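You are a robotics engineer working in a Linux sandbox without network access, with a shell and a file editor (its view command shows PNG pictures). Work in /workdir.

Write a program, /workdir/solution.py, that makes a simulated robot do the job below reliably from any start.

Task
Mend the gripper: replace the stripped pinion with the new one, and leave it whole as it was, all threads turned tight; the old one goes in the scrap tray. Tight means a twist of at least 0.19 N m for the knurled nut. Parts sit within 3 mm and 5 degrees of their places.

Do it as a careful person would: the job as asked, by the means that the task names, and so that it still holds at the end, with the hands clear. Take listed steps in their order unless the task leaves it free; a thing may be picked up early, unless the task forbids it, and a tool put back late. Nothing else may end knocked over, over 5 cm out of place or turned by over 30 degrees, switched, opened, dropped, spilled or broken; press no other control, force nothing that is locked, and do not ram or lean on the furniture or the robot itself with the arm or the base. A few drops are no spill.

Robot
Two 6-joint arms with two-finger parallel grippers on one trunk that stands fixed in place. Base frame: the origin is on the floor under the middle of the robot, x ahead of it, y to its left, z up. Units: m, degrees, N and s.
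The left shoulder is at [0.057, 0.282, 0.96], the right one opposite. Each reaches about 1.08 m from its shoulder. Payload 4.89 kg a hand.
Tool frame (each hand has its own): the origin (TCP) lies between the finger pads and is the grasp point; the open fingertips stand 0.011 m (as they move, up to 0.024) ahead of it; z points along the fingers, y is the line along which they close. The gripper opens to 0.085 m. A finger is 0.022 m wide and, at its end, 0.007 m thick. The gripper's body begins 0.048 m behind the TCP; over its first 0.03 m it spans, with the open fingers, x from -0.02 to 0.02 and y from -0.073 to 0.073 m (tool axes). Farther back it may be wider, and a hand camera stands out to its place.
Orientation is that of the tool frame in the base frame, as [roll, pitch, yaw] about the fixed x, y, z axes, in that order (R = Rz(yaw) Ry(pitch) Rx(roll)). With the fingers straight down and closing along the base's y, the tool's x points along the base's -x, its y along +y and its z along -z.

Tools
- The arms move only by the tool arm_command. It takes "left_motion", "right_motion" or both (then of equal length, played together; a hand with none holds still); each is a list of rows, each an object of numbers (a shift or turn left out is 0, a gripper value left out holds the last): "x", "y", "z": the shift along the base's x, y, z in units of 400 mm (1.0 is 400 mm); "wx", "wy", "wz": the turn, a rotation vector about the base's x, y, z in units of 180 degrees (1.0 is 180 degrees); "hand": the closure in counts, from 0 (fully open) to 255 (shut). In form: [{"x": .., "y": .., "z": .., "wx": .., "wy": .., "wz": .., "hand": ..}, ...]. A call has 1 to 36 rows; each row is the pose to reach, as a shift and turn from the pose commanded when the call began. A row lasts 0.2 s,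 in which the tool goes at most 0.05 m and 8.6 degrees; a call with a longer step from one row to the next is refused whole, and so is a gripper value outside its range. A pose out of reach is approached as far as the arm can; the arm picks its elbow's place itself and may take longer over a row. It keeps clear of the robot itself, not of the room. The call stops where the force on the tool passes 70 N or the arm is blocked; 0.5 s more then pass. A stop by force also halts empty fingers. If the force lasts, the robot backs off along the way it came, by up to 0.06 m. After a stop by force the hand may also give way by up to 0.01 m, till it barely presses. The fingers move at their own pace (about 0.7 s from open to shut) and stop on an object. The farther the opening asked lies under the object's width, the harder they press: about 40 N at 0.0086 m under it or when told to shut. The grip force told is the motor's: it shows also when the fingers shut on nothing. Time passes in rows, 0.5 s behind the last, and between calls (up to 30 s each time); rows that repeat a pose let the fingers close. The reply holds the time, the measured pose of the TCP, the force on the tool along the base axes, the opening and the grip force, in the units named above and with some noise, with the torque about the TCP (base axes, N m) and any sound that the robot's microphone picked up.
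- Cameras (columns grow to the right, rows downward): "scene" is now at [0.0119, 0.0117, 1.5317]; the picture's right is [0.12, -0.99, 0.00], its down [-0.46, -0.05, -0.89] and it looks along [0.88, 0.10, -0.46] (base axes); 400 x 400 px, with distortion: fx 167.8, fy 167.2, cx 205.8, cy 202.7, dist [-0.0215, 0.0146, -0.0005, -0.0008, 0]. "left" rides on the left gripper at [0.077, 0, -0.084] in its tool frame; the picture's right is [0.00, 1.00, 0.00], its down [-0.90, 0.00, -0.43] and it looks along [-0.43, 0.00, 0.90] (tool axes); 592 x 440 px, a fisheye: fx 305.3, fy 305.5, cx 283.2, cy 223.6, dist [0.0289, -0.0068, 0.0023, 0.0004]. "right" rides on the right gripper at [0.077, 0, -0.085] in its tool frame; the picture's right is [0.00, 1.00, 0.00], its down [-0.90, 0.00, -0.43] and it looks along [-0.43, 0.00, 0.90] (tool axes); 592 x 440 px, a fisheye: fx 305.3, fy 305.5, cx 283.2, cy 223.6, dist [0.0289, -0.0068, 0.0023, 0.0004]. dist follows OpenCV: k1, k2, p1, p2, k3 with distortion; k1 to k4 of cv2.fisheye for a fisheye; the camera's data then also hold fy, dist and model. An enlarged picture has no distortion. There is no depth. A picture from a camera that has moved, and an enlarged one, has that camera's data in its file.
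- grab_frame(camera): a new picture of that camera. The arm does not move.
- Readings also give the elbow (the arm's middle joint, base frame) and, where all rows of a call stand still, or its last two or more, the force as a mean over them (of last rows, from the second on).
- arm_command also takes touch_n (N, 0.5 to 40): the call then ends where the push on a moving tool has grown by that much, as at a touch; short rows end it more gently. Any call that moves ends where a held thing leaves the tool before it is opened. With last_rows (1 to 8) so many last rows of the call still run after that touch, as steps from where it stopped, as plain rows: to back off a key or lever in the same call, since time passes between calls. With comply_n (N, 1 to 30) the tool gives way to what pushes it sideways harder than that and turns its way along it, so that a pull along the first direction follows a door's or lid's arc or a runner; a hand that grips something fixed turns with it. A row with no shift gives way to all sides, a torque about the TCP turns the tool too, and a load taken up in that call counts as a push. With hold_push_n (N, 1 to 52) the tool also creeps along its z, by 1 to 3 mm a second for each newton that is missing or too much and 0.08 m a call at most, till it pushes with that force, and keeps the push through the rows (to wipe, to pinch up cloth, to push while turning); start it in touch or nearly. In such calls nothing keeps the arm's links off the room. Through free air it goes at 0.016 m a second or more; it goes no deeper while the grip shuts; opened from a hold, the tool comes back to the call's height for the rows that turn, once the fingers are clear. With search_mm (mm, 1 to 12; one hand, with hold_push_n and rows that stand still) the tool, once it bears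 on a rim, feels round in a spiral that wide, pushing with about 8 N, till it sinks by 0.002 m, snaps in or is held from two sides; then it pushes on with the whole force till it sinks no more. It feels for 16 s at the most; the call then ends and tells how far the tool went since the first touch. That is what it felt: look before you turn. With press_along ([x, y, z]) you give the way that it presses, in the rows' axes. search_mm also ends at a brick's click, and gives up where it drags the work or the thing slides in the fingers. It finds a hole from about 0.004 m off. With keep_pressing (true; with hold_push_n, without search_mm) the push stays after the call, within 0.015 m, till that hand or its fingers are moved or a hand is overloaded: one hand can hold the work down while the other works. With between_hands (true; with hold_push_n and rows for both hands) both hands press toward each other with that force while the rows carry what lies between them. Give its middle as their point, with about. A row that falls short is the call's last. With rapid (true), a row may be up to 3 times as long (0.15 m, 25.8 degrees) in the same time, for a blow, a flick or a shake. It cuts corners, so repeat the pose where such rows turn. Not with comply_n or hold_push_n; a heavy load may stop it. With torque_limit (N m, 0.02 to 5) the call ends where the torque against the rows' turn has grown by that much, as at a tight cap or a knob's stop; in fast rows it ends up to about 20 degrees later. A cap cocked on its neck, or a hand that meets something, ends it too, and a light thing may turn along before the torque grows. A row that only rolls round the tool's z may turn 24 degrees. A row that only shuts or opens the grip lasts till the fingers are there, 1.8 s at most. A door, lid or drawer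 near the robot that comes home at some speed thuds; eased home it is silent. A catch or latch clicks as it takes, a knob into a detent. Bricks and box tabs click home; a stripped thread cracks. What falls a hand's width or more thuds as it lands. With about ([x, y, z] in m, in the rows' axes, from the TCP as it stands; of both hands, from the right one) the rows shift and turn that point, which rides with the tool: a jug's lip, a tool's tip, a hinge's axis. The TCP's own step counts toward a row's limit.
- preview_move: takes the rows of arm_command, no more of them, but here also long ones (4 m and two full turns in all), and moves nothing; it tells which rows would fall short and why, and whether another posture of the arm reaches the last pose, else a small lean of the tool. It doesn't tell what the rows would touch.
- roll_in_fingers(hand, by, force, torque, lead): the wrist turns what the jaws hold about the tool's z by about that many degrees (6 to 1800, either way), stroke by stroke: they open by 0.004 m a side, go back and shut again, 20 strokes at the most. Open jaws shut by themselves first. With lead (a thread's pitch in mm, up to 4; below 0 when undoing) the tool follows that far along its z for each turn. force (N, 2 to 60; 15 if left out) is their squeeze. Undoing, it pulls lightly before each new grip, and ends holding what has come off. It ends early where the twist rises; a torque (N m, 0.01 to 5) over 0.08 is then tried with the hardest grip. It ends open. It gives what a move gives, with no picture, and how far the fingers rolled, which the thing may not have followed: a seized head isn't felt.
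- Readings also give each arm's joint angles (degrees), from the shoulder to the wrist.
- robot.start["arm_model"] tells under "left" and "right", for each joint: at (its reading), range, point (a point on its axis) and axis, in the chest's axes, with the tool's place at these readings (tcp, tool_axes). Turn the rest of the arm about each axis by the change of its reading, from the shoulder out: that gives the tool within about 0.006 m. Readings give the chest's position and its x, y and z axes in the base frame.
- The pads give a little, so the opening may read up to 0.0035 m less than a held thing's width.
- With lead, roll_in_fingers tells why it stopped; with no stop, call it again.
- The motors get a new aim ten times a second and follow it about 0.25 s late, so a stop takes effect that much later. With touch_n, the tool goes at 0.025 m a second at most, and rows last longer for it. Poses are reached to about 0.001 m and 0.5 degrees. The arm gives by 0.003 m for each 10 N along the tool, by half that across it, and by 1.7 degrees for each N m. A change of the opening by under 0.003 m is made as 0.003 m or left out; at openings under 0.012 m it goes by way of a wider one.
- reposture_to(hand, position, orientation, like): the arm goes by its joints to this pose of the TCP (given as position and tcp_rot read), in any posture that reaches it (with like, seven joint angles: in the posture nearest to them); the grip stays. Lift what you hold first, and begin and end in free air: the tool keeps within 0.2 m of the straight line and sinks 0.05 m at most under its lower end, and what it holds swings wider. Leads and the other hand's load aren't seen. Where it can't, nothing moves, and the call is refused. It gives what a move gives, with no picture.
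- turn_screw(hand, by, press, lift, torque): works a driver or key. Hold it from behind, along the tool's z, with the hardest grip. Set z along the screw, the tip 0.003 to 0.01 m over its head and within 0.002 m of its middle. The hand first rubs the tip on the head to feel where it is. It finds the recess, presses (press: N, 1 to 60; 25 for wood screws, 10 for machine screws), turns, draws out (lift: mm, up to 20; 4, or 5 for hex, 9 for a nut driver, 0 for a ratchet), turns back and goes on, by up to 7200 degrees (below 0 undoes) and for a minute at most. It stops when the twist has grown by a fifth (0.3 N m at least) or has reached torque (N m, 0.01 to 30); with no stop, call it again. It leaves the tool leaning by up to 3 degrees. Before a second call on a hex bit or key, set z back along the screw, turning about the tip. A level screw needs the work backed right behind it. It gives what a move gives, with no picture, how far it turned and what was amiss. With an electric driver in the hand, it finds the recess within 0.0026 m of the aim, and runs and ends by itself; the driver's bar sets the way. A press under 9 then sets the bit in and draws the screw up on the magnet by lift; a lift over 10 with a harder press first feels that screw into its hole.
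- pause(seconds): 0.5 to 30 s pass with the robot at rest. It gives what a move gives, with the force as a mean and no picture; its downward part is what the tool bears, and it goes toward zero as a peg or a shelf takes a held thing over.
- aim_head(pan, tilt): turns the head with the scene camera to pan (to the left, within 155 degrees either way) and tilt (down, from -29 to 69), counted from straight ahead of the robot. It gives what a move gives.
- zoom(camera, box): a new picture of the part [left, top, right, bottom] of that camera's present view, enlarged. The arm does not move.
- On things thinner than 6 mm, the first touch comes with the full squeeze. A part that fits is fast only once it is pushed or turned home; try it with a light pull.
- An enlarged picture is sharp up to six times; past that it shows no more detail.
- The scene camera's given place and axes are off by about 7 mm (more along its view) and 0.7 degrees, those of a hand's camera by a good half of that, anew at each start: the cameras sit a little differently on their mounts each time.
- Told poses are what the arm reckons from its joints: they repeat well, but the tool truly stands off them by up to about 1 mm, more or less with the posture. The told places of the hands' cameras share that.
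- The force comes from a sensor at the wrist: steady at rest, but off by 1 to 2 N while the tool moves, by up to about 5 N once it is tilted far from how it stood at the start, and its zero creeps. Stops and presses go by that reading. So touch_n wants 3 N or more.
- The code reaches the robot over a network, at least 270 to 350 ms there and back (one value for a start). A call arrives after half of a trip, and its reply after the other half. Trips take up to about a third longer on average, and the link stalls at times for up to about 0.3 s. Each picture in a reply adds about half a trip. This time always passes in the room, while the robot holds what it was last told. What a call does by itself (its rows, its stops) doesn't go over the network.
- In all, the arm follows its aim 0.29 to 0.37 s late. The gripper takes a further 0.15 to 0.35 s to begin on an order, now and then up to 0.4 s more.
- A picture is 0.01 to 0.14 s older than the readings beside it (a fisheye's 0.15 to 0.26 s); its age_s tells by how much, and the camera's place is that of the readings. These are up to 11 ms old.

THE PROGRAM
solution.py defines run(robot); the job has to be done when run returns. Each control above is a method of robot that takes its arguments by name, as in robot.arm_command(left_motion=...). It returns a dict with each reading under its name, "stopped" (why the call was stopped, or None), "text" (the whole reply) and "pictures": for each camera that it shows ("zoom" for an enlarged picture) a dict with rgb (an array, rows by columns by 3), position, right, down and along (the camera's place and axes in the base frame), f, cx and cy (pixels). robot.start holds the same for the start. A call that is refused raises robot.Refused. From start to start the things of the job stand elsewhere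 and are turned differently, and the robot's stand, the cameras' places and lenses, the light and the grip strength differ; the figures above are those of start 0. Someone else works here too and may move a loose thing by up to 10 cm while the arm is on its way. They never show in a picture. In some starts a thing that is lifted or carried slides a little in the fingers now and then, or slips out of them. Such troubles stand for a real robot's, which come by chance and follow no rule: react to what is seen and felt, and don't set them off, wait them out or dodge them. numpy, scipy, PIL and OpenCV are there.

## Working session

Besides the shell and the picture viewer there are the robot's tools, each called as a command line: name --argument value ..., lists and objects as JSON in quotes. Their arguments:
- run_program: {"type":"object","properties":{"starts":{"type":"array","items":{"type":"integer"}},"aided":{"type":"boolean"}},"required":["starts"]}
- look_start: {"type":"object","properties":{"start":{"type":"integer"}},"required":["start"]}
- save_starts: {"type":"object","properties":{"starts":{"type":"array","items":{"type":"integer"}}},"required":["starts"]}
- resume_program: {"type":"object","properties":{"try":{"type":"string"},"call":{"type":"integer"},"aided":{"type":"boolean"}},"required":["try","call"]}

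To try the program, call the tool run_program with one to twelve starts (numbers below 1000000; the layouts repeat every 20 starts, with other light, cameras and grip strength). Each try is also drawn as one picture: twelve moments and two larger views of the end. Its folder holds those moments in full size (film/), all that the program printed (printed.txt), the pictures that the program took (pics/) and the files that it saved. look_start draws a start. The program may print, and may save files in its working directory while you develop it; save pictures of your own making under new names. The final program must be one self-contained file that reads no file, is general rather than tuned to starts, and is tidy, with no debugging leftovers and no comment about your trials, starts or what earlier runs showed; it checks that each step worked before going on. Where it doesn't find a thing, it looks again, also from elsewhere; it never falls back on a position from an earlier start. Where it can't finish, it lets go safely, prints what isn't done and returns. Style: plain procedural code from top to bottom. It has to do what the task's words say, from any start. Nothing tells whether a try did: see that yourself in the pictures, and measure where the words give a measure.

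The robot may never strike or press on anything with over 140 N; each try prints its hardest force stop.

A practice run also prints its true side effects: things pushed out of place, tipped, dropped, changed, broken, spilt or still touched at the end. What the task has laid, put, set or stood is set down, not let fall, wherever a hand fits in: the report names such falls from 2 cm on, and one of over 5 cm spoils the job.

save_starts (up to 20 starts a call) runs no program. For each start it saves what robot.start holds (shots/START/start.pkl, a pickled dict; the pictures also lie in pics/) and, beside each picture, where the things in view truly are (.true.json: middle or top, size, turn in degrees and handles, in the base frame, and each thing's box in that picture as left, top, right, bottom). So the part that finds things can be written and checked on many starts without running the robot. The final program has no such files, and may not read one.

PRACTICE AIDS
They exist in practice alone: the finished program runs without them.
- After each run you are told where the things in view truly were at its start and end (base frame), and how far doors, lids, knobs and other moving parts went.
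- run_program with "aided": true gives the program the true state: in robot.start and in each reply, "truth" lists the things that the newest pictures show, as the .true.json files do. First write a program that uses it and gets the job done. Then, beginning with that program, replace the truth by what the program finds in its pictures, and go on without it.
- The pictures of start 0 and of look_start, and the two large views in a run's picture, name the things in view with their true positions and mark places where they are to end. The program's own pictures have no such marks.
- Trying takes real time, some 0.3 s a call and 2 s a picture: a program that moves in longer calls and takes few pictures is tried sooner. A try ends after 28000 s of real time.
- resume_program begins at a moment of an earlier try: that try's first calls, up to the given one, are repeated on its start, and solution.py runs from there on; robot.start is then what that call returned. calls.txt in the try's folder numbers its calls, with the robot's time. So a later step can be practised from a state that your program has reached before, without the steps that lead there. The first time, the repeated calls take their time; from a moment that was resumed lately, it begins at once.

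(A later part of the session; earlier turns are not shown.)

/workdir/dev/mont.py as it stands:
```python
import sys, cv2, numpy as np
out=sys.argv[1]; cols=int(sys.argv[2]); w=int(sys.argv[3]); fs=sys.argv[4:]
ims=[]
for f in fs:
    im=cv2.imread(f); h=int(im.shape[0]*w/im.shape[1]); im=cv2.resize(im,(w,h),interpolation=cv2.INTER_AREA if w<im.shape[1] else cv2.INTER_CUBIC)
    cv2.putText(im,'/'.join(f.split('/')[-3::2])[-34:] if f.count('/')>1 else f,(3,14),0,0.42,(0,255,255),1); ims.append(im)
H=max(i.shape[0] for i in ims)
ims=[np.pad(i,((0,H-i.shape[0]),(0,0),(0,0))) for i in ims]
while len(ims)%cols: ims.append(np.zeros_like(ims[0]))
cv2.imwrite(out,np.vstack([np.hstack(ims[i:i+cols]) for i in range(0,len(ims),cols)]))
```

View /tmp/a.png

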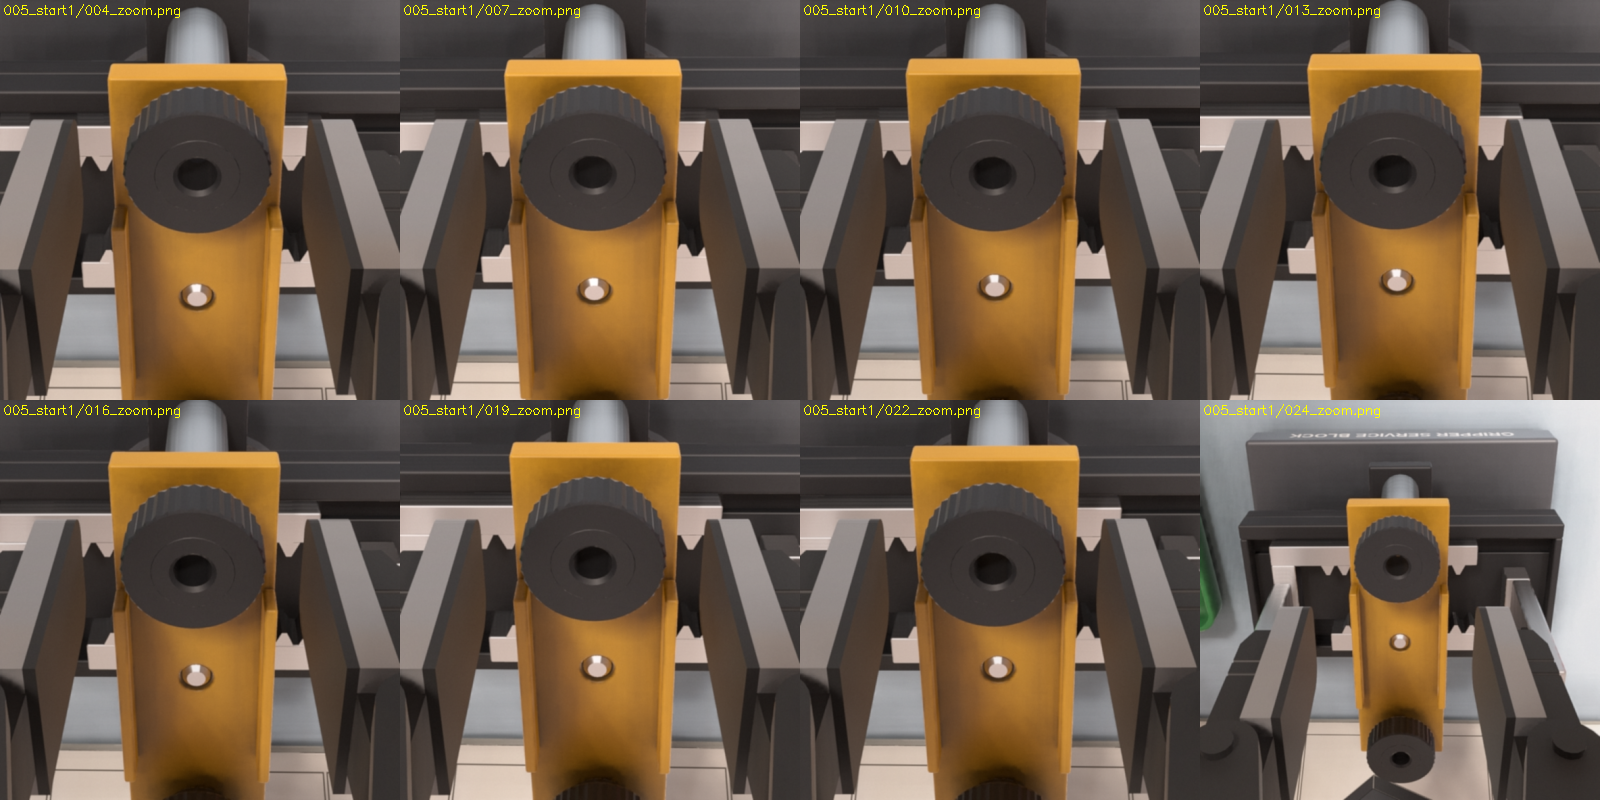

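```bash
cd /workdir; cat > dev/base.py <<'E'
import numpy as np, cv2, pickle, time
from scipy.spatial.transform import Rotation as Rot

DOWN = np.array([[-1.,0,0],[0,1,0],[0,0,-1]])
S = {'aim':{}}
def rz(d): return Rot.from_euler('z', d, degrees=True).as_matrix()
def ry(d): return Rot.from_euler('y', d, degrees=True).as_matrix()
def rx(d): return Rot.from_euler('x', d, degrees=True).as_matrix()
def pose(hand):
    r = S['last']
    return np.array(r[hand+'_position']), Rot.from_euler('xyz', r[hand+'_tcp_rot'], degrees=True).as_matrix()
def note(r, sync=()):
    if 'left_position' in r: S['last'] = r
    for h in sync: S['aim'][h] = pose(h)
    return r
def counts(w): return int(np.clip(round((0.0872-w)/0.0003466),0,255))
def row(d, w, g=None):
    o = dict(zip(['x','y','z','wx','wy','wz'], [float(v) for v in list(np.array(d)/0.4)+list(np.array(w)/180)]))
    if g is not None: o['hand'] = counts(g)
    return o
def play(robot, hand, steps, **kw):
    r = note(robot.arm_command(**{hand+'_motion': [row(*s) for s in steps]}, **kw))
    p, R = S['aim'][hand]
    if r['stopped'] or 'hold_push_n' in kw or 'comply_n' in kw: S['aim'][hand] = pose(hand)
    else: S['aim'][hand] = (p+steps[-1][0], Rot.from_rotvec(steps[-1][1], degrees=True).as_matrix()@R)
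    return r
def move(robot, hand, p, R=None, grip=None, step=0.04, astep=8.0, hold=0, **kw):
    while True:
        p0, R0 = S['aim'][hand]
        if R is None: R = R0
        d = np.array(p) - p0
        w = Rot.from_matrix(R @ R0.T).as_rotvec(degrees=True)
        n = max(1, int(np.ceil(max(np.linalg.norm(d)/step, np.linalg.norm(w)/astep))))
        m = min(n, 36-hold)
        r = play(robot, hand, [(d*i/n, w*i/n, grip) for i in list(range(1, m+1)) + [m]*hold], **kw)
        if m == n or r['stopped']: return r
Z3 = np.zeros(3)
def grip(robot, hand, w, hold=2):
    return play(robot, hand, [(Z3,Z3,w)]*(1+hold))
def roll(robot, hand, deg, lead=0, astep=23.5, pre=None, post=None, hold=0, **kw):
    z = S['aim'][hand][1][:,2]
    n = int(np.ceil(abs(deg)/astep))
    st = [(z*lead*deg/360*i/n, z*deg*i/n, None) for i in range(1,n+1)]
    st += [st[-1]]*hold
    if pre is not None: st = [(Z3,Z3,pre)] + st
    if post is not None: st += [(st[-1][0], st[-1][1], post)]
    return play(robot, hand, st, **kw)
def keep(name, pic):
    cv2.imwrite(name+'.png', pic['rgb'][:,:,::-1])
    pickle.dump(pic, open(name+'.pkl','wb'))
def brief(r, hand):
    skip = ('chest','head','left_','right_','clock','left joints','right joints')
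    extra = [l for l in r['text'].split('\n') if not l.startswith(skip)]
    e = np.round((pose(hand)[0]-S['aim'][hand][0])*1000,1).tolist()
    return f"t={r.get('clock')} p={r.get(hand+'_position')} e={e} r={r.get(hand+'_tcp_rot')} F={r.get(hand+'_mean force',r.get(hand+'_wrist_force'))} T={r.get(hand+'_torque')} w={r.get(hand+'_grip_width')} g={r.get(hand+'_gripper_force')} j3,6={r.get(hand+'_joint angles')[3::3]} stop={r['stopped']} {extra}"
def truth(r, *names):
    return [(x['name'], x.get('centre'), x.get('yaw'), x.get('tilt')) for x in r.get('truth') or [] if any(n in x['name'] for n in names)]
E
cat > dev/e4.py <<'E'
def run(robot):
    note(robot.start, ['left','right'])
    H='left'
    def P(tag, r): print(tag, brief(r,H))
    t0=time.time()
    P('a', move(robot,H,[0.736,0.05,0.93],DOWN,grip=0.036))
    for tgt, tilt in (([0.918,0.05,0.855],0),([0.918,0.05,0.855],4),([0.918,0.05,0.855],5),([0.918,0.05,0.855],6),([0.918,0.05,0.855],8),([0.89,0.05,0.855],0),([0.895,0.05,0.855],0),([0.90,0.05,0.855],0)):
        d=np.array(tgt)-S['aim'][H][0]
        ax=rz(-24)@np.array([0,-1.,0])
        r=robot.preview_move(left_motion=[row(d,ax*tilt)]); print(tgt,tilt,r['text'][:400].replace('\n',' | '))
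    P('b', move(robot,H,[0.737,0.051,0.8555],DOWN,step=0.02,hold=2))
    P('zero', play(robot,H,[(Z3,Z3,None)]*2))
    P('zero', play(robot,H,[(Z3,Z3,None)]*2))
    P('grip', grip(robot,H,0.020))
    P('dy', move(robot,H,[0.737,0.0505,0.8555],hold=2))
    P('dy', move(robot,H,[0.737,0.050,0.8555],hold=2))
    P('dy', move(robot,H,[0.737,0.0495,0.8555],hold=2))
    P('dy', move(robot,H,[0.737,0.049,0.8555],hold=2))
    P('dy', move(robot,H,[0.737,0.050,0.8555],hold=2))
    P('open', grip(robot,H,0.033,0))
    P('roll', roll(robot,H,90))
    P('grip', grip(robot,H,0.020))
    P('dx', move(robot,H,[0.7365,0.050,0.8555],hold=2))
    P('dx', move(robot,H,[0.736,0.050,0.8555],hold=2))
    P('dx', move(robot,H,[0.7355,0.050,0.8555],hold=2))
    P('dx', move(robot,H,[0.736,0.050,0.8555],hold=2))
    P('open', grip(robot,H,0.033,0))
    P('roll', roll(robot,H,90))
    P('grip', grip(robot,H,0.0))
    for k in range(4):
        P('break', roll(robot,H,-3,hold=2))
    P('undo', roll(robot,H,-318,lead=0.001,pre=0.021,post=0.033))
    for k in range(7):
        P('back', roll(robot,H,330))
        P('undo', roll(robot,H,-330,lead=0.001,pre=0.021))
        if k>=3:
            p=S['aim'][H][0].copy()
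            r=move(robot,H,p+[0,0,0.0015],hold=2); P('pull',r)
            z = robot.zoom(camera=H, box=[208,210,358,360]); print(truth(z,'nut','rack'))
            if abs(r[H+'_mean force'][2])<1.5: break
            move(robot,H,p)
        grip(robot,H,0.033,0)
    P('up', move(robot,H,S['aim'][H][0]+[0,0,0.03],step=0.01))
    z = robot.zoom(camera=H, box=[183,150,383,350]); print(truth(z,'nut','rack'))
    P('roll', roll(robot,H,150))
    z = robot.zoom(camera=H, box=[183,150,383,350]); print(truth(z,'nut','rack'))
    print(time.time()-t0)
E
cat dev/base.py dev/e4.py > solution.py
```

```text
(no output)
```

run_program --starts '[1,9]' --aided true

```text
start 1: the program ran to its end; ended at 126 s after 62 calls; force stops 0; side effects: grip nut0 is still touched; picture: runs/006_start1/film.png
truly, at the start (base frame, m): rack jaw middle [0.784, 0.06, 0.817], turned -90.0 degrees; rack jaw middle [0.77, 0.04, 0.817], turned 90.0 degrees; new pinion middle [0.766, -0.104, 0.754], turned -86.0 degrees; shaft bracket middle [0.777, 0.05, 0.823], turned -90.0 degrees; knurled nut middle [0.736, 0.05, 0.83], turned -90.0 degrees; knurled nut middle [0.818, 0.05, 0.83], turned -90.0 degrees; stripped pinion middle [0.777, 0.049, 0.795], turned 0.0 degrees; grip scrap top [0.777, 0.24, 0.744], turned -90.0 degrees; motor driver middle [0.722, 0.425, 0.758], turned -90.0 degrees; range sensor middle [0.792, 0.38, 0.763], turned -90.0 degrees; scrap tray middle [0.777, 0.24, 0.749], turned -90.0 degrees; control board middle [0.737, 0.495, 0.758], turned -90.0 degrees; planet gear middle [0.727, -0.267, 0.755], turned -90.0 degrees; beacon middle [0.807, 0.47, 0.762], turned -90.0 degrees; rover wheel middle [0.882, 0.377, 0.756], turned -90.0 degrees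; module board middle [0.807, 0.47, 0.744], turned -90.0 degrees
truly, at the end (base frame, m): rack jaw middle [0.784, 0.061, 0.817], turned -90.0 degrees; rack jaw middle [0.77, 0.04, 0.817], turned 90.0 degrees; new pinion middle [0.766, -0.104, 0.754], turned -86.0 degrees; shaft bracket middle [0.777, 0.05, 0.823], turned -90.0 degrees; knurled nut middle [0.736, 0.05, 0.868], turned -94.0 degrees; knurled nut middle [0.818, 0.05, 0.83], turned -90.0 degrees; stripped pinion middle [0.777, 0.049, 0.795], turned 0.0 degrees; grip scrap top [0.777, 0.24, 0.744], turned -90.0 degrees; gripper body middle [0.777, 0.05, 0.785], turned -90.0 degrees; spares tray middle [0.766, -0.104, 0.749], turned -86.0 degrees; scrap tray middle [0.777, 0.24, 0.749], turned -90.0 degrees; leaflet middle [0.985, 0.095, 0.873], turned -90.0 degrees; planet gear middle [0.727, -0.267, 0.755], turned -90.0 degrees; planet gear middle [0.807, -0.267, 0.755], turned -90.0 degrees; range sensor middle [0.792, 0.38, 0.763], turned -90.0 degrees; planet gear middle [0.887, -0.267, 0.755], turned -90.0 degrees
 1), ('shaft bracket', [0.777, 0.05, 0.823], -90.0, 0), ('knurled nut', [0.736, 0.05, 0.835], 116.0, 0), ('knurled nut', [0.818, 0.05, 0.83], -90.0, 0)]
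back t=100.3 p=[0.7362, 0.0498, 0.8602] e=[0.2, -0.2, 0.1] r=[-179.8, 0.1, 0.1] F=[-0.2, -0.1, 0.0] T=[0.04, -0.03, 0.0] w=0.0328 g=0.2 j3,6=[68.6, -161.1] stop=None []
undo t=104.9 p=[0.7359, 0.05, 0.8612] e=[-0.1, 0.0, 0.2] r=[-180.0, -0.1, -30.1] F=[0.0, 0.2, -0.7] T=[-0.01, -0.01, -0.04] w=0.0248 g=20.4 j3,6=[69.0, 168.5] stop=None []
pull t=106.5 p=[0.7359, 0.05, 0.8612] e=[-0.1, 0.0, -1.3] r=[179.9, -0.1, -30.1] F=[0.28, -0.07, -3.25] T=[0.01, 0.0, -0.01] w=0.0248 g=20.4 j3,6=[69.0, 168.5] stop=None []
[('rack jaw', [0.784, 0.061, 0.817], -90.0, 1), ('rack jaw', [0.77, 0.04, 0.817], 90.0, 1), ('shaft bracket', [0.777, 0.05, 0.823], -90.0, 0), ('knurled nut', [0.736, 0.05, 0.835], 86.0, 0), ('knurled nut', [0.818, 0.05, 0.83], -90.0, 0)]
back t=113.9 p=[0.7358, 0.05, 0.8608] e=[-0.2, 0.0, -0.2] r=[-180.0, 0.2, -0.1] F=[-0.1, -0.5, -0.3] T=[0.06, 0.0, 0.0] w=0.0328 g=0.1 j3,6=[68.7, -161.4] stop=None []
undo t=118.5 p=[0.7361, 0.0501, 0.8614] e=[0.1, 0.1, -0.5] r=[179.9, 0.0, -30.1] F=[-0.3, -0.3, -0.1] T=[0.08, -0.04, -0.02] w=0.0248 g=19.9 j3,6=[68.8, 168.5] stop=None []
pull t=120.1 p=[0.7363, 0.0503, 0.8635] e=[0.3, 0.3, 0.1] r=[179.9, 0.0, -30.2] F=[-0.35, -0.08, -0.56] T=[-0.01, -0.07, -0.02] w=0.0248 g=20.3 j3,6=[68.7, 168.4] stop=None []
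[('rack jaw', [0.784, 0.061, 0.817], -90.0, 1), ('rack jaw', [0.77, 0.04, 0.817], 90.0, 1), ('shaft bracket', [0.777, 0.05, 0.823], -90.0, 0), ('knurled nut', [0.736, 0.05, 0.838], 56.0, 0), ('knurled nut', [0.818, 0.05, 0.83], -90.0, 0)]
up t=122.5 p=[0.736, 0.0501, 0.8934] e=[0.0, 0.1, 0.0] r=[179.9, 0.0, -30.2] F=[-0.5, -0.1, -0.7] T=[0.02, -0.07, -0.05] w=0.0248 g=20.6 j3,6=[66.9, 168.5] stop=None []
[('rack jaw', [0.784, 0.061, 0.817], -90.0, 1), ('rack jaw', [0.77, 0.04, 0.817], 90.0, 1), ('shaft bracket', [0.777, 0.05, 0.823], -90.0, 0), ('knurled nut', [0.736, 0.05, 0.868], 56.0, 0), ('knurled nut', [0.818, 0.05, 0.83], -90.0, 0)]
roll t=125.4 p=[0.736, 0.05, 0.8931] e=[0.0, 0.0, -0.3] r=[-180.0, 0.0, -179.8] F=[-0.1, -0.3, -0.6] T=[0.05, -0.01, -0.03] w=0.0248 g=20.0 j3,6=[66.9, 18.9] stop=None []
[('rack jaw', [0.784, 0.061, 0.817], -90.0, 1), ('rack jaw', [0.77, 0.04, 0.817], 90.0, 1), ('shaft bracket', [0.777, 0.05, 0.823], -90.0, 0), ('knurled nut', [0.736, 0.05, 0.868], -94.0, 0), ('knurled nut', [0.818, 0.05, 0.83], -90.0, 0)]
284.61798334121704

start 9: the program ran to its end; ended at 121 s after 62 calls; force stops 0; side effects: grip nut0 is still touched; picture: runs/006_start9/film.png
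truly, at the start (base frame, m): rack jaw middle [0.784, 0.06, 0.817], turned -90.0 degrees; rack jaw middle [0.77, 0.04, 0.817], turned 90.0 degrees; new pinion middle [0.728, -0.139, 0.754], turned -68.0 degrees; shaft bracket middle [0.777, 0.05, 0.823], turned -90.0 degrees; knurled nut middle [0.736, 0.05, 0.83], turned -90.0 degrees; knurled nut middle [0.818, 0.05, 0.83], turned -90.0 degrees; stripped pinion middle [0.777, 0.049, 0.795], turned 0.0 degrees; grip scrap top [0.777, 0.24, 0.744], turned -90.0 degrees; motor driver middle [0.722, 0.425, 0.758], turned -90.0 degrees; range sensor middle [0.792, 0.38, 0.763], turned -90.0 degrees; scrap tray middle [0.777, 0.24, 0.749], turned -90.0 degrees; control board middle [0.737, 0.495, 0.758], turned -90.0 degrees; beacon middle [0.807, 0.47, 0.762], turned -90.0 degrees; module board middle [0.807, 0.47, 0.744], turned -90.0 degrees; rover wheel middle [0.882, 0.377, 0.756], turned -90.0 degrees; planet gear middle [0.727, -0.267, 0.755], turned -90.0 degrees
truly, at the end (base frame, m): rack jaw middle [0.784, 0.061, 0.817], turned -90.0 degrees; rack jaw middle [0.77, 0.04, 0.817], turned 90.0 degrees; new pinion middle [0.728, -0.139, 0.754], turned -68.0 degrees; shaft bracket middle [0.777, 0.05, 0.823], turned -90.0 degrees; knurled nut middle [0.736, 0.05, 0.868], turned -91.0 degrees; knurled nut middle [0.818, 0.05, 0.83], turned -90.0 degrees; stripped pinion middle [0.777, 0.049, 0.795], turned 0.0 degrees; grip scrap top [0.777, 0.24, 0.744], turned -90.0 degrees; gripper body middle [0.777, 0.05, 0.785], turned -90.0 degrees; spares tray middle [0.728, -0.139, 0.749], turned -68.0 degrees; scrap tray middle [0.777, 0.24, 0.749], turned -90.0 degrees; leaflet middle [0.986, 0.095, 0.873],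 turned -84.0 degrees; planet gear middle [0.727, -0.267, 0.755], turned -90.0 degrees; planet gear middle [0.807, -0.267, 0.755], turned -90.0 degrees; range sensor middle [0.792, 0.38, 0.763], turned -90.0 degrees; planet gear middle [0.887, -0.267, 0.755], turned -90.0 degrees
], 90.0, 1), ('shaft bracket', [0.777, 0.05, 0.823], -90.0, 0), ('knurled nut', [0.736, 0.05, 0.835], 119.0, 0), ('knurled nut', [0.818, 0.05, 0.83], -90.0, 0)]
back t=96.7 p=[0.7357, 0.0501, 0.8603] e=[-0.3, 0.1, 0.2] r=[180.0, 0.2, -0.2] F=[0.1, -0.7, -0.3] T=[0.08, 0.01, 0.0] w=0.0332 g=0.0 j3,6=[68.7, -161.5] stop=None []
undo t=101.2 p=[0.7357, 0.0505, 0.8614] e=[-0.3, 0.5, 0.4] r=[-180.0, 0.2, -30.1] F=[0.3, -0.4, -0.1] T=[0.04, 0.04, -0.03] w=0.0248 g=18.2 j3,6=[68.7, 168.6] stop=None []
pull t=102.7 p=[0.7358, 0.0505, 0.8614] e=[-0.2, 0.5, -1.1] r=[-180.0, 0.2, -30.1] F=[0.67, -0.41, -2.54] T=[0.05, 0.06, 0.02] w=0.0248 g=18.3 j3,6=[68.7, 168.6] stop=None []
[('rack jaw', [0.784, 0.061, 0.817], -90.0, 1), ('rack jaw', [0.77, 0.04, 0.817], 90.0, 1), ('shaft bracket', [0.777, 0.05, 0.823], -90.0, 0), ('knurled nut', [0.736, 0.05, 0.835], 89.0, 0), ('knurled nut', [0.818, 0.05, 0.83], -90.0, 0)]
back t=109.8 p=[0.7357, 0.0503, 0.8611] e=[-0.3, 0.3, 0.1] r=[-179.8, 0.1, 0.0] F=[0.0, -0.4, -0.6] T=[0.05, -0.02, 0.0] w=0.0332 g=0.0 j3,6=[68.7, -161.3] stop=None []
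undo t=114.4 p=[0.736, 0.0503, 0.8618] e=[0.0, 0.3, -0.1] r=[-180.0, 0.1, -30.1] F=[0.0, -0.3, -0.3] T=[0.02, -0.04, -0.01] w=0.0248 g=18.2 j3,6=[68.6, 168.6] stop=None []
pull t=115.9 p=[0.7361, 0.0501, 0.8639] e=[0.1, 0.1, 0.5] r=[-180.0, 0.1, -30.2] F=[0.05, -0.08, -0.71] T=[0.01, 0.01, 0.0] w=0.0248 g=18.3 j3,6=[68.5, 168.4] stop=None []
[('rack jaw', [0.784, 0.061, 0.817], -90.0, 1), ('rack jaw', [0.77, 0.04, 0.817], 90.0, 1), ('shaft bracket', [0.777, 0.05, 0.823], -90.0, 0), ('knurled nut', [0.736, 0.05, 0.838], 59.0, 0), ('knurled nut', [0.818, 0.05, 0.83], -90.0, 0)]
up t=118.1 p=[0.736, 0.0502, 0.8933] e=[0.0, 0.2, -0.1] r=[-180.0, 0.2, -30.2] F=[0.2, 0.3, -1.1] T=[-0.03, 0.04, -0.01] w=0.0248 g=18.0 j3,6=[66.8, 168.5] stop=None []
[('rack jaw', [0.784, 0.061, 0.817], -90.0, 1), ('rack jaw', [0.77, 0.04, 0.817], 90.0, 1), ('shaft bracket', [0.777, 0.05, 0.823], -90.0, 0), ('knurled nut', [0.736, 0.05, 0.868], 59.0, 0), ('knurled nut', [0.818, 0.05, 0.83], -90.0, 0)]
roll t=120.9 p=[0.7362, 0.05, 0.8934] e=[0.2, 0.0, 0.0] r=[-179.8, 0.2, -179.7] F=[0.1, -0.4, -0.2] T=[0.05, 0.02, 0.01] w=0.0248 g=18.2 j3,6=[67.2, 18.9] stop=None []
[('rack jaw', [0.784, 0.061, 0.817], -90.0, 1), ('rack jaw', [0.77, 0.04, 0.817], 90.0, 1), ('shaft bracket', [0.777, 0.05, 0.823], -90.0, 0), ('knurled nut', [0.736, 0.05, 0.868], -91.0, 0), ('knurled nut', [0.818, 0.05, 0.83], -90.0, 0)]
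288.7048578262329
```

```bash
cd /workdir; ls -ld --time-style=full-iso runs/*; D=$(ls -d runs/*start1 | tail -1); cat $D/printed.txt; python3 dev/mont.py /tmp/a.png 4 400 $D/pics/*_zoom.png
```

```text
drwxr-xr-x 3 agent agent 4096 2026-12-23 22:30:25.611201229 +0000 runs/002_start1
drwxr-xr-x 4 agent agent 4096 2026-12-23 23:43:16.299360974 +0000 runs/003_start1
drwxr-xr-x 4 agent agent 4096 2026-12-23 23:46:43.315368540 +0000 runs/004_start1
drwxr-xr-x 4 agent agent 4096 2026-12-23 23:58:04.595393440 +0000 runs/005_start1
drwxr-xr-x 4 agent agent 4096 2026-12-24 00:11:11.439422199 +0000 runs/006_start1
drwxr-xr-x 4 agent agent 4096 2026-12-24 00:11:15.459422346 +0000 runs/006_start9
a t=3.3 p=[0.7367, 0.051, 0.9306] e=[0.7, 1.0, 0.6] r=[-179.9, 0.0, -180.0] F=[-0.4, -0.4, -0.4] T=[0.06, -0.08, -0.01] w=0.0355 g=0.1 j3,6=[64.2, 18.6] stop=None []
[0.918, 0.05, 0.855] 0 left hand would fall short: row 1 (row 1: joint 3 at its end (1 is at the shoulder); short by 0.023 m and 0.0 degrees; no clear posture reaches the last pose from here; it does with the tool turned by [0.0, -30.0, 0.0] degrees about the base axes)
[0.918, 0.05, 0.855] 4 every row is in reach
[0.918, 0.05, 0.855] 5 every row is in reach
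[0.918, 0.05, 0.855] 6 every row is in reach
[0.918, 0.05, 0.855] 8 every row is in reach
[0.89, 0.05, 0.855] 0 every row is in reach
[0.895, 0.05, 0.855] 0 every row is in reach
[0.9, 0.05, 0.855] 0 every row is in reach
b t=9.6 p=[0.7368, 0.0508, 0.8553] e=[-0.2, -0.2, -0.2] r=[-180.0, -0.1, -180.0] F=[-0.3, -0.52, -0.16] T=[0.11, -0.06, -0.01] w=0.0355 g=0.1 j3,6=[69.0, 18.6] stop=None []
zero t=11.0 p=[0.7368, 0.0508, 0.8552] e=[-0.2, -0.2, -0.3] r=[-180.0, -0.1, -180.0] F=[-0.55, -0.6, 0.14] T=[0.08, -0.06, 0.0] w=0.0355 g=0.1 j3,6=[69.0, 18.6] stop=None []
zero t=12.4 p=[0.7368, 0.0508, 0.8552] e=[-0.2, -0.2, -0.3] r=[-180.0, -0.1, -180.0] F=[-0.54, -0.57, 0.16] T=[0.08, -0.07, 0.0] w=0.0355 g=0.1 j3,6=[69.0, 18.6] stop=None []
grip t=14.6 p=[0.7371, 0.0501, 0.8552] e=[0.1, -0.9, -0.3] r=[-179.9, 0.0, -180.0] F=[0.12, -2.91, 0.15] T=[0.11, -0.04, 0.0] w=0.0248 g=27.0 j3,6=[69.0, 18.6] stop=None []
dy t=16.2 p=[0.7371, 0.0501, 0.8552] e=[0.1, -0.4, -0.3] r=[-179.9, 0.0, -180.0] F=[-0.48, -1.28, 0.17] T=[0.07, -0.08, -0.01] w=0.0248 g=27.3 j3,6=[69.0, 18.6] stop=None []
dy t=17.8 p=[0.7371, 0.0501, 0.8552] e=[0.1, 0.1, -0.3] r=[-179.9, 0.0, -180.0] F=[-0.44, -0.68, 0.14] T=[0.08, -0.05, 0.0] w=0.0248 g=27.5 j3,6=[69.0, 18.6] stop=None []
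dy t=19.4 p=[0.7371, 0.0501, 0.8552] e=[0.1, 0.6, -0.3] r=[-179.9, -0.1, -180.0] F=[-1.43, 2.03, 0.35] T=[0.04, -0.08, -0.01] w=0.0248 g=28.1 j3,6=[68.9, 18.6] stop=None []
dy t=21.0 p=[0.7371, 0.0501, 0.8552] e=[0.1, 1.1, -0.3] r=[-179.9, -0.1, -180.0] F=[-1.4, 2.15, 0.38] T=[0.07, -0.04, -0.02] w=0.0248 g=27.7 j3,6=[68.9, 18.6] stop=None []
dy t=22.6 p=[0.7371, 0.0501, 0.8552] e=[0.1, 0.1, -0.3] r=[-179.9, -0.1, -180.0] F=[-0.55, -0.04, 0.16] T=[0.11, -0.06, 0.0] w=0.0248 g=27.4 j3,6=[68.9, 18.6] stop=None []
open t=24.1 p=[0.7371, 0.0501, 0.8553] e=[0.1, 0.1, -0.2] r=[-179.9, -0.1, -180.0] F=[-0.5, -0.59, 0.1] T=[0.1, -0.07, 0.0] w=0.0328 g=0.1 j3,6=[68.9, 18.6] stop=None []
roll t=25.9 p=[0.7371, 0.0501, 0.8552] e=[0.1, 0.1, -0.3] r=[-179.8, 0.0, 89.8] F=[-0.6, -0.4, -0.4] T=[0.05, -0.11, -0.01] w=0.0328 g=0.0 j3,6=[68.8, -71.6] stop=None []
grip t=28.1 p=[0.7359, 0.0499, 0.8555] e=[-1.1, -0.1, 0.0] r=[-179.6, -0.1, 89.9] F=[-2.43, -0.58, 0.3] T=[0.08, 0.15, -0.01] w=0.0248 g=27.3 j3,6=[68.7, -71.5] stop=None []
dx t=29.7 p=[0.7359, 0.0499, 0.8555] e=[-0.6, -0.1, 0.0] r=[-179.7, -0.1, 89.9] F=[-3.11, -0.77, 0.34] T=[0.13, 0.14, -0.01] w=0.0248 g=28.1 j3,6=[68.7, -71.4] stop=None []
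dx t=31.4 p=[0.7359, 0.0499, 0.8555] e=[-0.1, -0.1, 0.0] r=[-179.7, -0.1, 89.9] F=[0.08, -0.87, -0.18] T=[0.09, 0.16, -0.02] w=0.0248 g=27.9 j3,6=[68.8, -71.4] stop=None []
dx t=32.9 p=[0.7359, 0.0499, 0.8555] e=[0.4, -0.1, 0.0] r=[-179.7, -0.1, 89.9] F=[0.45, -0.76, -0.12] T=[0.1, 0.12, -0.02] w=0.0248 g=27.8 j3,6=[68.8, -71.4] stop=None []
dx t=34.5 p=[0.7359, 0.0499, 0.8555] e=[-0.1, -0.1, 0.0] r=[-179.7, -0.1, 89.9] F=[0.42, -0.76, -0.11] T=[0.1, 0.14, -0.02] w=0.0248 g=26.8 j3,6=[68.8, -71.4] stop=None []
open t=36.1 p=[0.7359, 0.0499, 0.8555] e=[-0.1, -0.1, 0.0] r=[179.9, -0.1, 89.9] F=[-0.04, -0.54, -0.16] T=[0.05, -0.05, -0.02] w=0.0328 g=0.2 j3,6=[69.1, -71.4] stop=None []
roll t=37.9 p=[0.7359, 0.0498, 0.8554] e=[-0.1, -0.2, -0.1] r=[-180.0, 0.0, 0.0] F=[-0.3, -0.1, -0.1] T=[0.0, -0.06, -0.01] w=0.0328 g=0.0 j3,6=[69.1, -161.3] stop=None []
grip t=40.3 p=[0.7359, 0.05, 0.8555] e=[-0.1, 0.0, 0.0] r=[-179.7, 0.0, 0.1] F=[-0.62, 0.25, 0.07] T=[0.18, -0.08, 0.0] w=0.0248 g=42.4 j3,6=[69.0, -161.1] stop=None []
break t=42.0 p=[0.7358, 0.05, 0.8555] e=[-0.2, 0.0, 0.0] r=[-179.8, -0.1, 2.8] F=[-0.36, -0.03, -0.52] T=[0.04, -0.11, -0.04] w=0.0248 g=42.4 j3,6=[69.1, -158.5] stop=None []
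break t=43.5 p=[0.7358, 0.05, 0.8555] e=[-0.2, 0.0, 0.0] r=[-179.8, -0.1, 6.0] F=[-0.2, -0.29, -0.38] T=[0.1, 0.0, -0.05] w=0.0248 g=43.0 j3,6=[69.1, -155.3] stop=None []
break t=45.1 p=[0.7358, 0.05, 0.8555] e=[-0.2, 0.0, 0.0] r=[-179.8, -0.1, 8.7] F=[-0.34, 0.0, -0.14] T=[0.01, -0.08, -0.03] w=0.0248 g=42.4 j3,6=[69.0, -152.5] stop=None []
break t=46.7 p=[0.7358, 0.05, 0.8555] e=[-0.2, 0.0, 0.0] r=[-179.8, -0.1, 11.7] F=[0.35, -0.81, -0.23] T=[0.31, 0.05, -0.02] w=0.0248 g=42.3 j3,6=[69.1, -149.6] stop=None []
undo t=51.3 p=[0.7359, 0.0502, 0.856] e=[-0.1, 0.2, -0.4] r=[180.0, 0.0, -30.1] F=[-0.3, -0.2, -0.6] T=[0.03, -0.04, -0.04] w=0.0328 g=0.2 j3,6=[69.1, 168.5] stop=None []
back t=55.4 p=[0.736, 0.0499, 0.8561] e=[0.0, -0.1, -0.3] r=[180.0, 0.1, -0.2] F=[-0.1, -0.3, -0.7] T=[0.04, -0.02, -0.01] w=0.0328 g=0.0 j3,6=[68.9, -161.5] stop=None []
undo t=60.0 p=[0.736, 0.05, 0.8573] e=[0.0, 0.0, -0.0] r=[-180.0, -0.1, -30.2] F=[0.2, -0.1, 0.1] T=[0.06, -0.01, -0.04] w=0.0248 g=19.7 j3,6=[69.1, 168.5] stop=None []
back t=66.2 p=[0.7358, 0.0498, 0.8571] e=[-0.2, -0.2, -0.2] r=[180.0, 0.0, -0.3] F=[-0.1, -0.3, -0.2] T=[0.04, 0.0, -0.01] w=0.0328 g=0.0 j3,6=[69.0, -161.6] stop=None []
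undo t=70.8 p=[0.7359, 0.0503, 0.8584] e=[-0.1, 0.3, 0.2] r=[180.0, 0.0, -30.2] F=[0.2, -0.8, -0.5] T=[0.11, -0.01, -0.05] w=0.0248 g=20.5 j3,6=[69.0, 168.5] stop=None []
back t=76.5 p=[0.7358, 0.05, 0.8584] e=[-0.2, 0.0, 0.2] r=[179.9, 0.2, 0.0] F=[-0.2, -0.5, -0.7] T=[0.08, -0.02, -0.01] w=0.0328 g=0.1 j3,6=[68.9, -161.4] stop=None []
undo t=81.2 p=[0.736, 0.0501, 0.8594] e=[0.0, 0.1, 0.3] r=[179.9, 0.2, -30.2] F=[-0.4, -0.2, -0.4] T=[0.03, -0.09, -0.05] w=0.0248 g=20.4 j3,6=[68.8, 168.5] stop=None []
back t=86.7 p=[0.736, 0.0499, 0.8591] e=[0.0, -0.1, -0.0] r=[-179.8, 0.0, -0.3] F=[-0.5, -0.2, -0.3] T=[0.04, -0.08, -0.01] w=0.0328 g=0.1 j3,6=[68.8, -161.6] stop=None []
undo t=91.3 p=[0.7359, 0.0501, 0.8602] e=[-0.1, 0.1, 0.1] r=[-179.9, 0.0, -30.3] F=[-0.3, -0.2, -0.3] T=[0.05, -0.08, -0.04] w=0.0248 g=20.3 j3,6=[68.9, 168.5] stop=None []
pull t=92.9 p=[0.7359, 0.0501, 0.8602] e=[-0.1, 0.1, -1.4] r=[-179.9, 0.0, -30.3] F=[-0.12, -0.39, -2.97] T=[0.08, -0.08, -0.01] w=0.0248 g=20.4 j3,6=[68.9, 168.4] stop=None []
[('rack jaw', [0.784, 0.061, 0.817], -90.0, 1), ('rack jaw', [0.77, 0.04, 0.817], 90.0, 1), ('shaft bracket', [0.777, 0.05, 0.823], -90.0, 0), ('knurled nut', [0.736, 0.05, 0.835], 116.0, 0), ('knurled nut', [0.818, 0.05, 0.83], -90.0, 0)]
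back t=100.3 p=[0.7362, 0.0498, 0.8602] e=[0.2, -0.2, 0.1] r=[-179.8, 0.1, 0.1] F=[-0.2, -0.1, 0.0] T=[0.04, -0.03, 0.0] w=0.0328 g=0.2 j3,6=[68.6, -161.1] stop=None []
undo t=104.9 p=[0.7359, 0.05, 0.8612] e=[-0.1, 0.0, 0.2] r=[-180.0, -0.1, -30.1] F=[0.0, 0.2, -0.7] T=[-0.01, -0.01, -0.04] w=0.0248 g=20.4 j3,6=[69.0, 168.5] stop=None []
pull t=106.5 p=[0.7359, 0.05, 0.8612] e=[-0.1, 0.0, -1.3] r=[179.9, -0.1, -30.1] F=[0.28, -0.07, -3.25] T=[0.01, 0.0, -0.01] w=0.0248 g=20.4 j3,6=[69.0, 168.5] stop=None []
[('rack jaw', [0.784, 0.061, 0.817], -90.0, 1), ('rack jaw', [0.77, 0.04, 0.817], 90.0, 1), ('shaft bracket', [0.777, 0.05, 0.823], -90.0, 0), ('knurled nut', [0.736, 0.05, 0.835], 86.0, 0), ('knurled nut', [0.818, 0.05, 0.83], -90.0, 0)]
back t=113.9 p=[0.7358, 0.05, 0.8608] e=[-0.2, 0.0, -0.2] r=[-180.0, 0.2, -0.1] F=[-0.1, -0.5, -0.3] T=[0.06, 0.0, 0.0] w=0.0328 g=0.1 j3,6=[68.7, -161.4] stop=None []
undo t=118.5 p=[0.7361, 0.0501, 0.8614] e=[0.1, 0.1, -0.5] r=[179.9, 0.0, -30.1] F=[-0.3, -0.3, -0.1] T=[0.08, -0.04, -0.02] w=0.0248 g=19.9 j3,6=[68.8, 168.5] stop=None []
pull t=120.1 p=[0.7363, 0.0503, 0.8635] e=[0.3, 0.3, 0.1] r=[179.9, 0.0, -30.2] F=[-0.35, -0.08, -0.56] T=[-0.01, -0.07, -0.02] w=0.0248 g=20.3 j3,6=[68.7, 168.4] stop=None []
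[('rack jaw', [0.784, 0.061, 0.817], -90.0, 1), ('rack jaw', [0.77, 0.04, 0.817], 90.0, 1), ('shaft bracket', [0.777, 0.05, 0.823], -90.0, 0), ('knurled nut', [0.736, 0.05, 0.838], 56.0, 0), ('knurled nut', [0.818, 0.05, 0.83], -90.0, 0)]
up t=122.5 p=[0.736, 0.0501, 0.8934] e=[0.0, 0.1, 0.0] r=[179.9, 0.0, -30.2] F=[-0.5, -0.1, -0.7] T=[0.02, -0.07, -0.05] w=0.0248 g=20.6 j3,6=[66.9, 168.5] stop=None []
[('rack jaw', [0.784, 0.061, 0.817], -90.0, 1), ('rack jaw', [0.77, 0.04, 0.817], 90.0, 1), ('shaft bracket', [0.777, 0.05, 0.823], -90.0, 0), ('knurled nut', [0.736, 0.05, 0.868], 56.0, 0), ('knurled nut', [0.818, 0.05, 0.83], -90.0, 0)]
roll t=125.4 p=[0.736, 0.05, 0.8931] e=[0.0, 0.0, -0.3] r=[-180.0, 0.0, -179.8] F=[-0.1, -0.3, -0.6] T=[0.05, -0.01, -0.03] w=0.0248 g=20.0 j3,6=[66.9, 18.9] stop=None []
[('rack jaw', [0.784, 0.061, 0.817], -90.0, 1), ('rack jaw', [0.77, 0.04, 0.817], 90.0, 1), ('shaft bracket', [0.777, 0.05, 0.823], -90.0, 0), ('knurled nut', [0.736, 0.05, 0.868], -94.0, 0), ('knurled nut', [0.818, 0.05, 0.83], -90.0, 0)]
284.61798334121704
```

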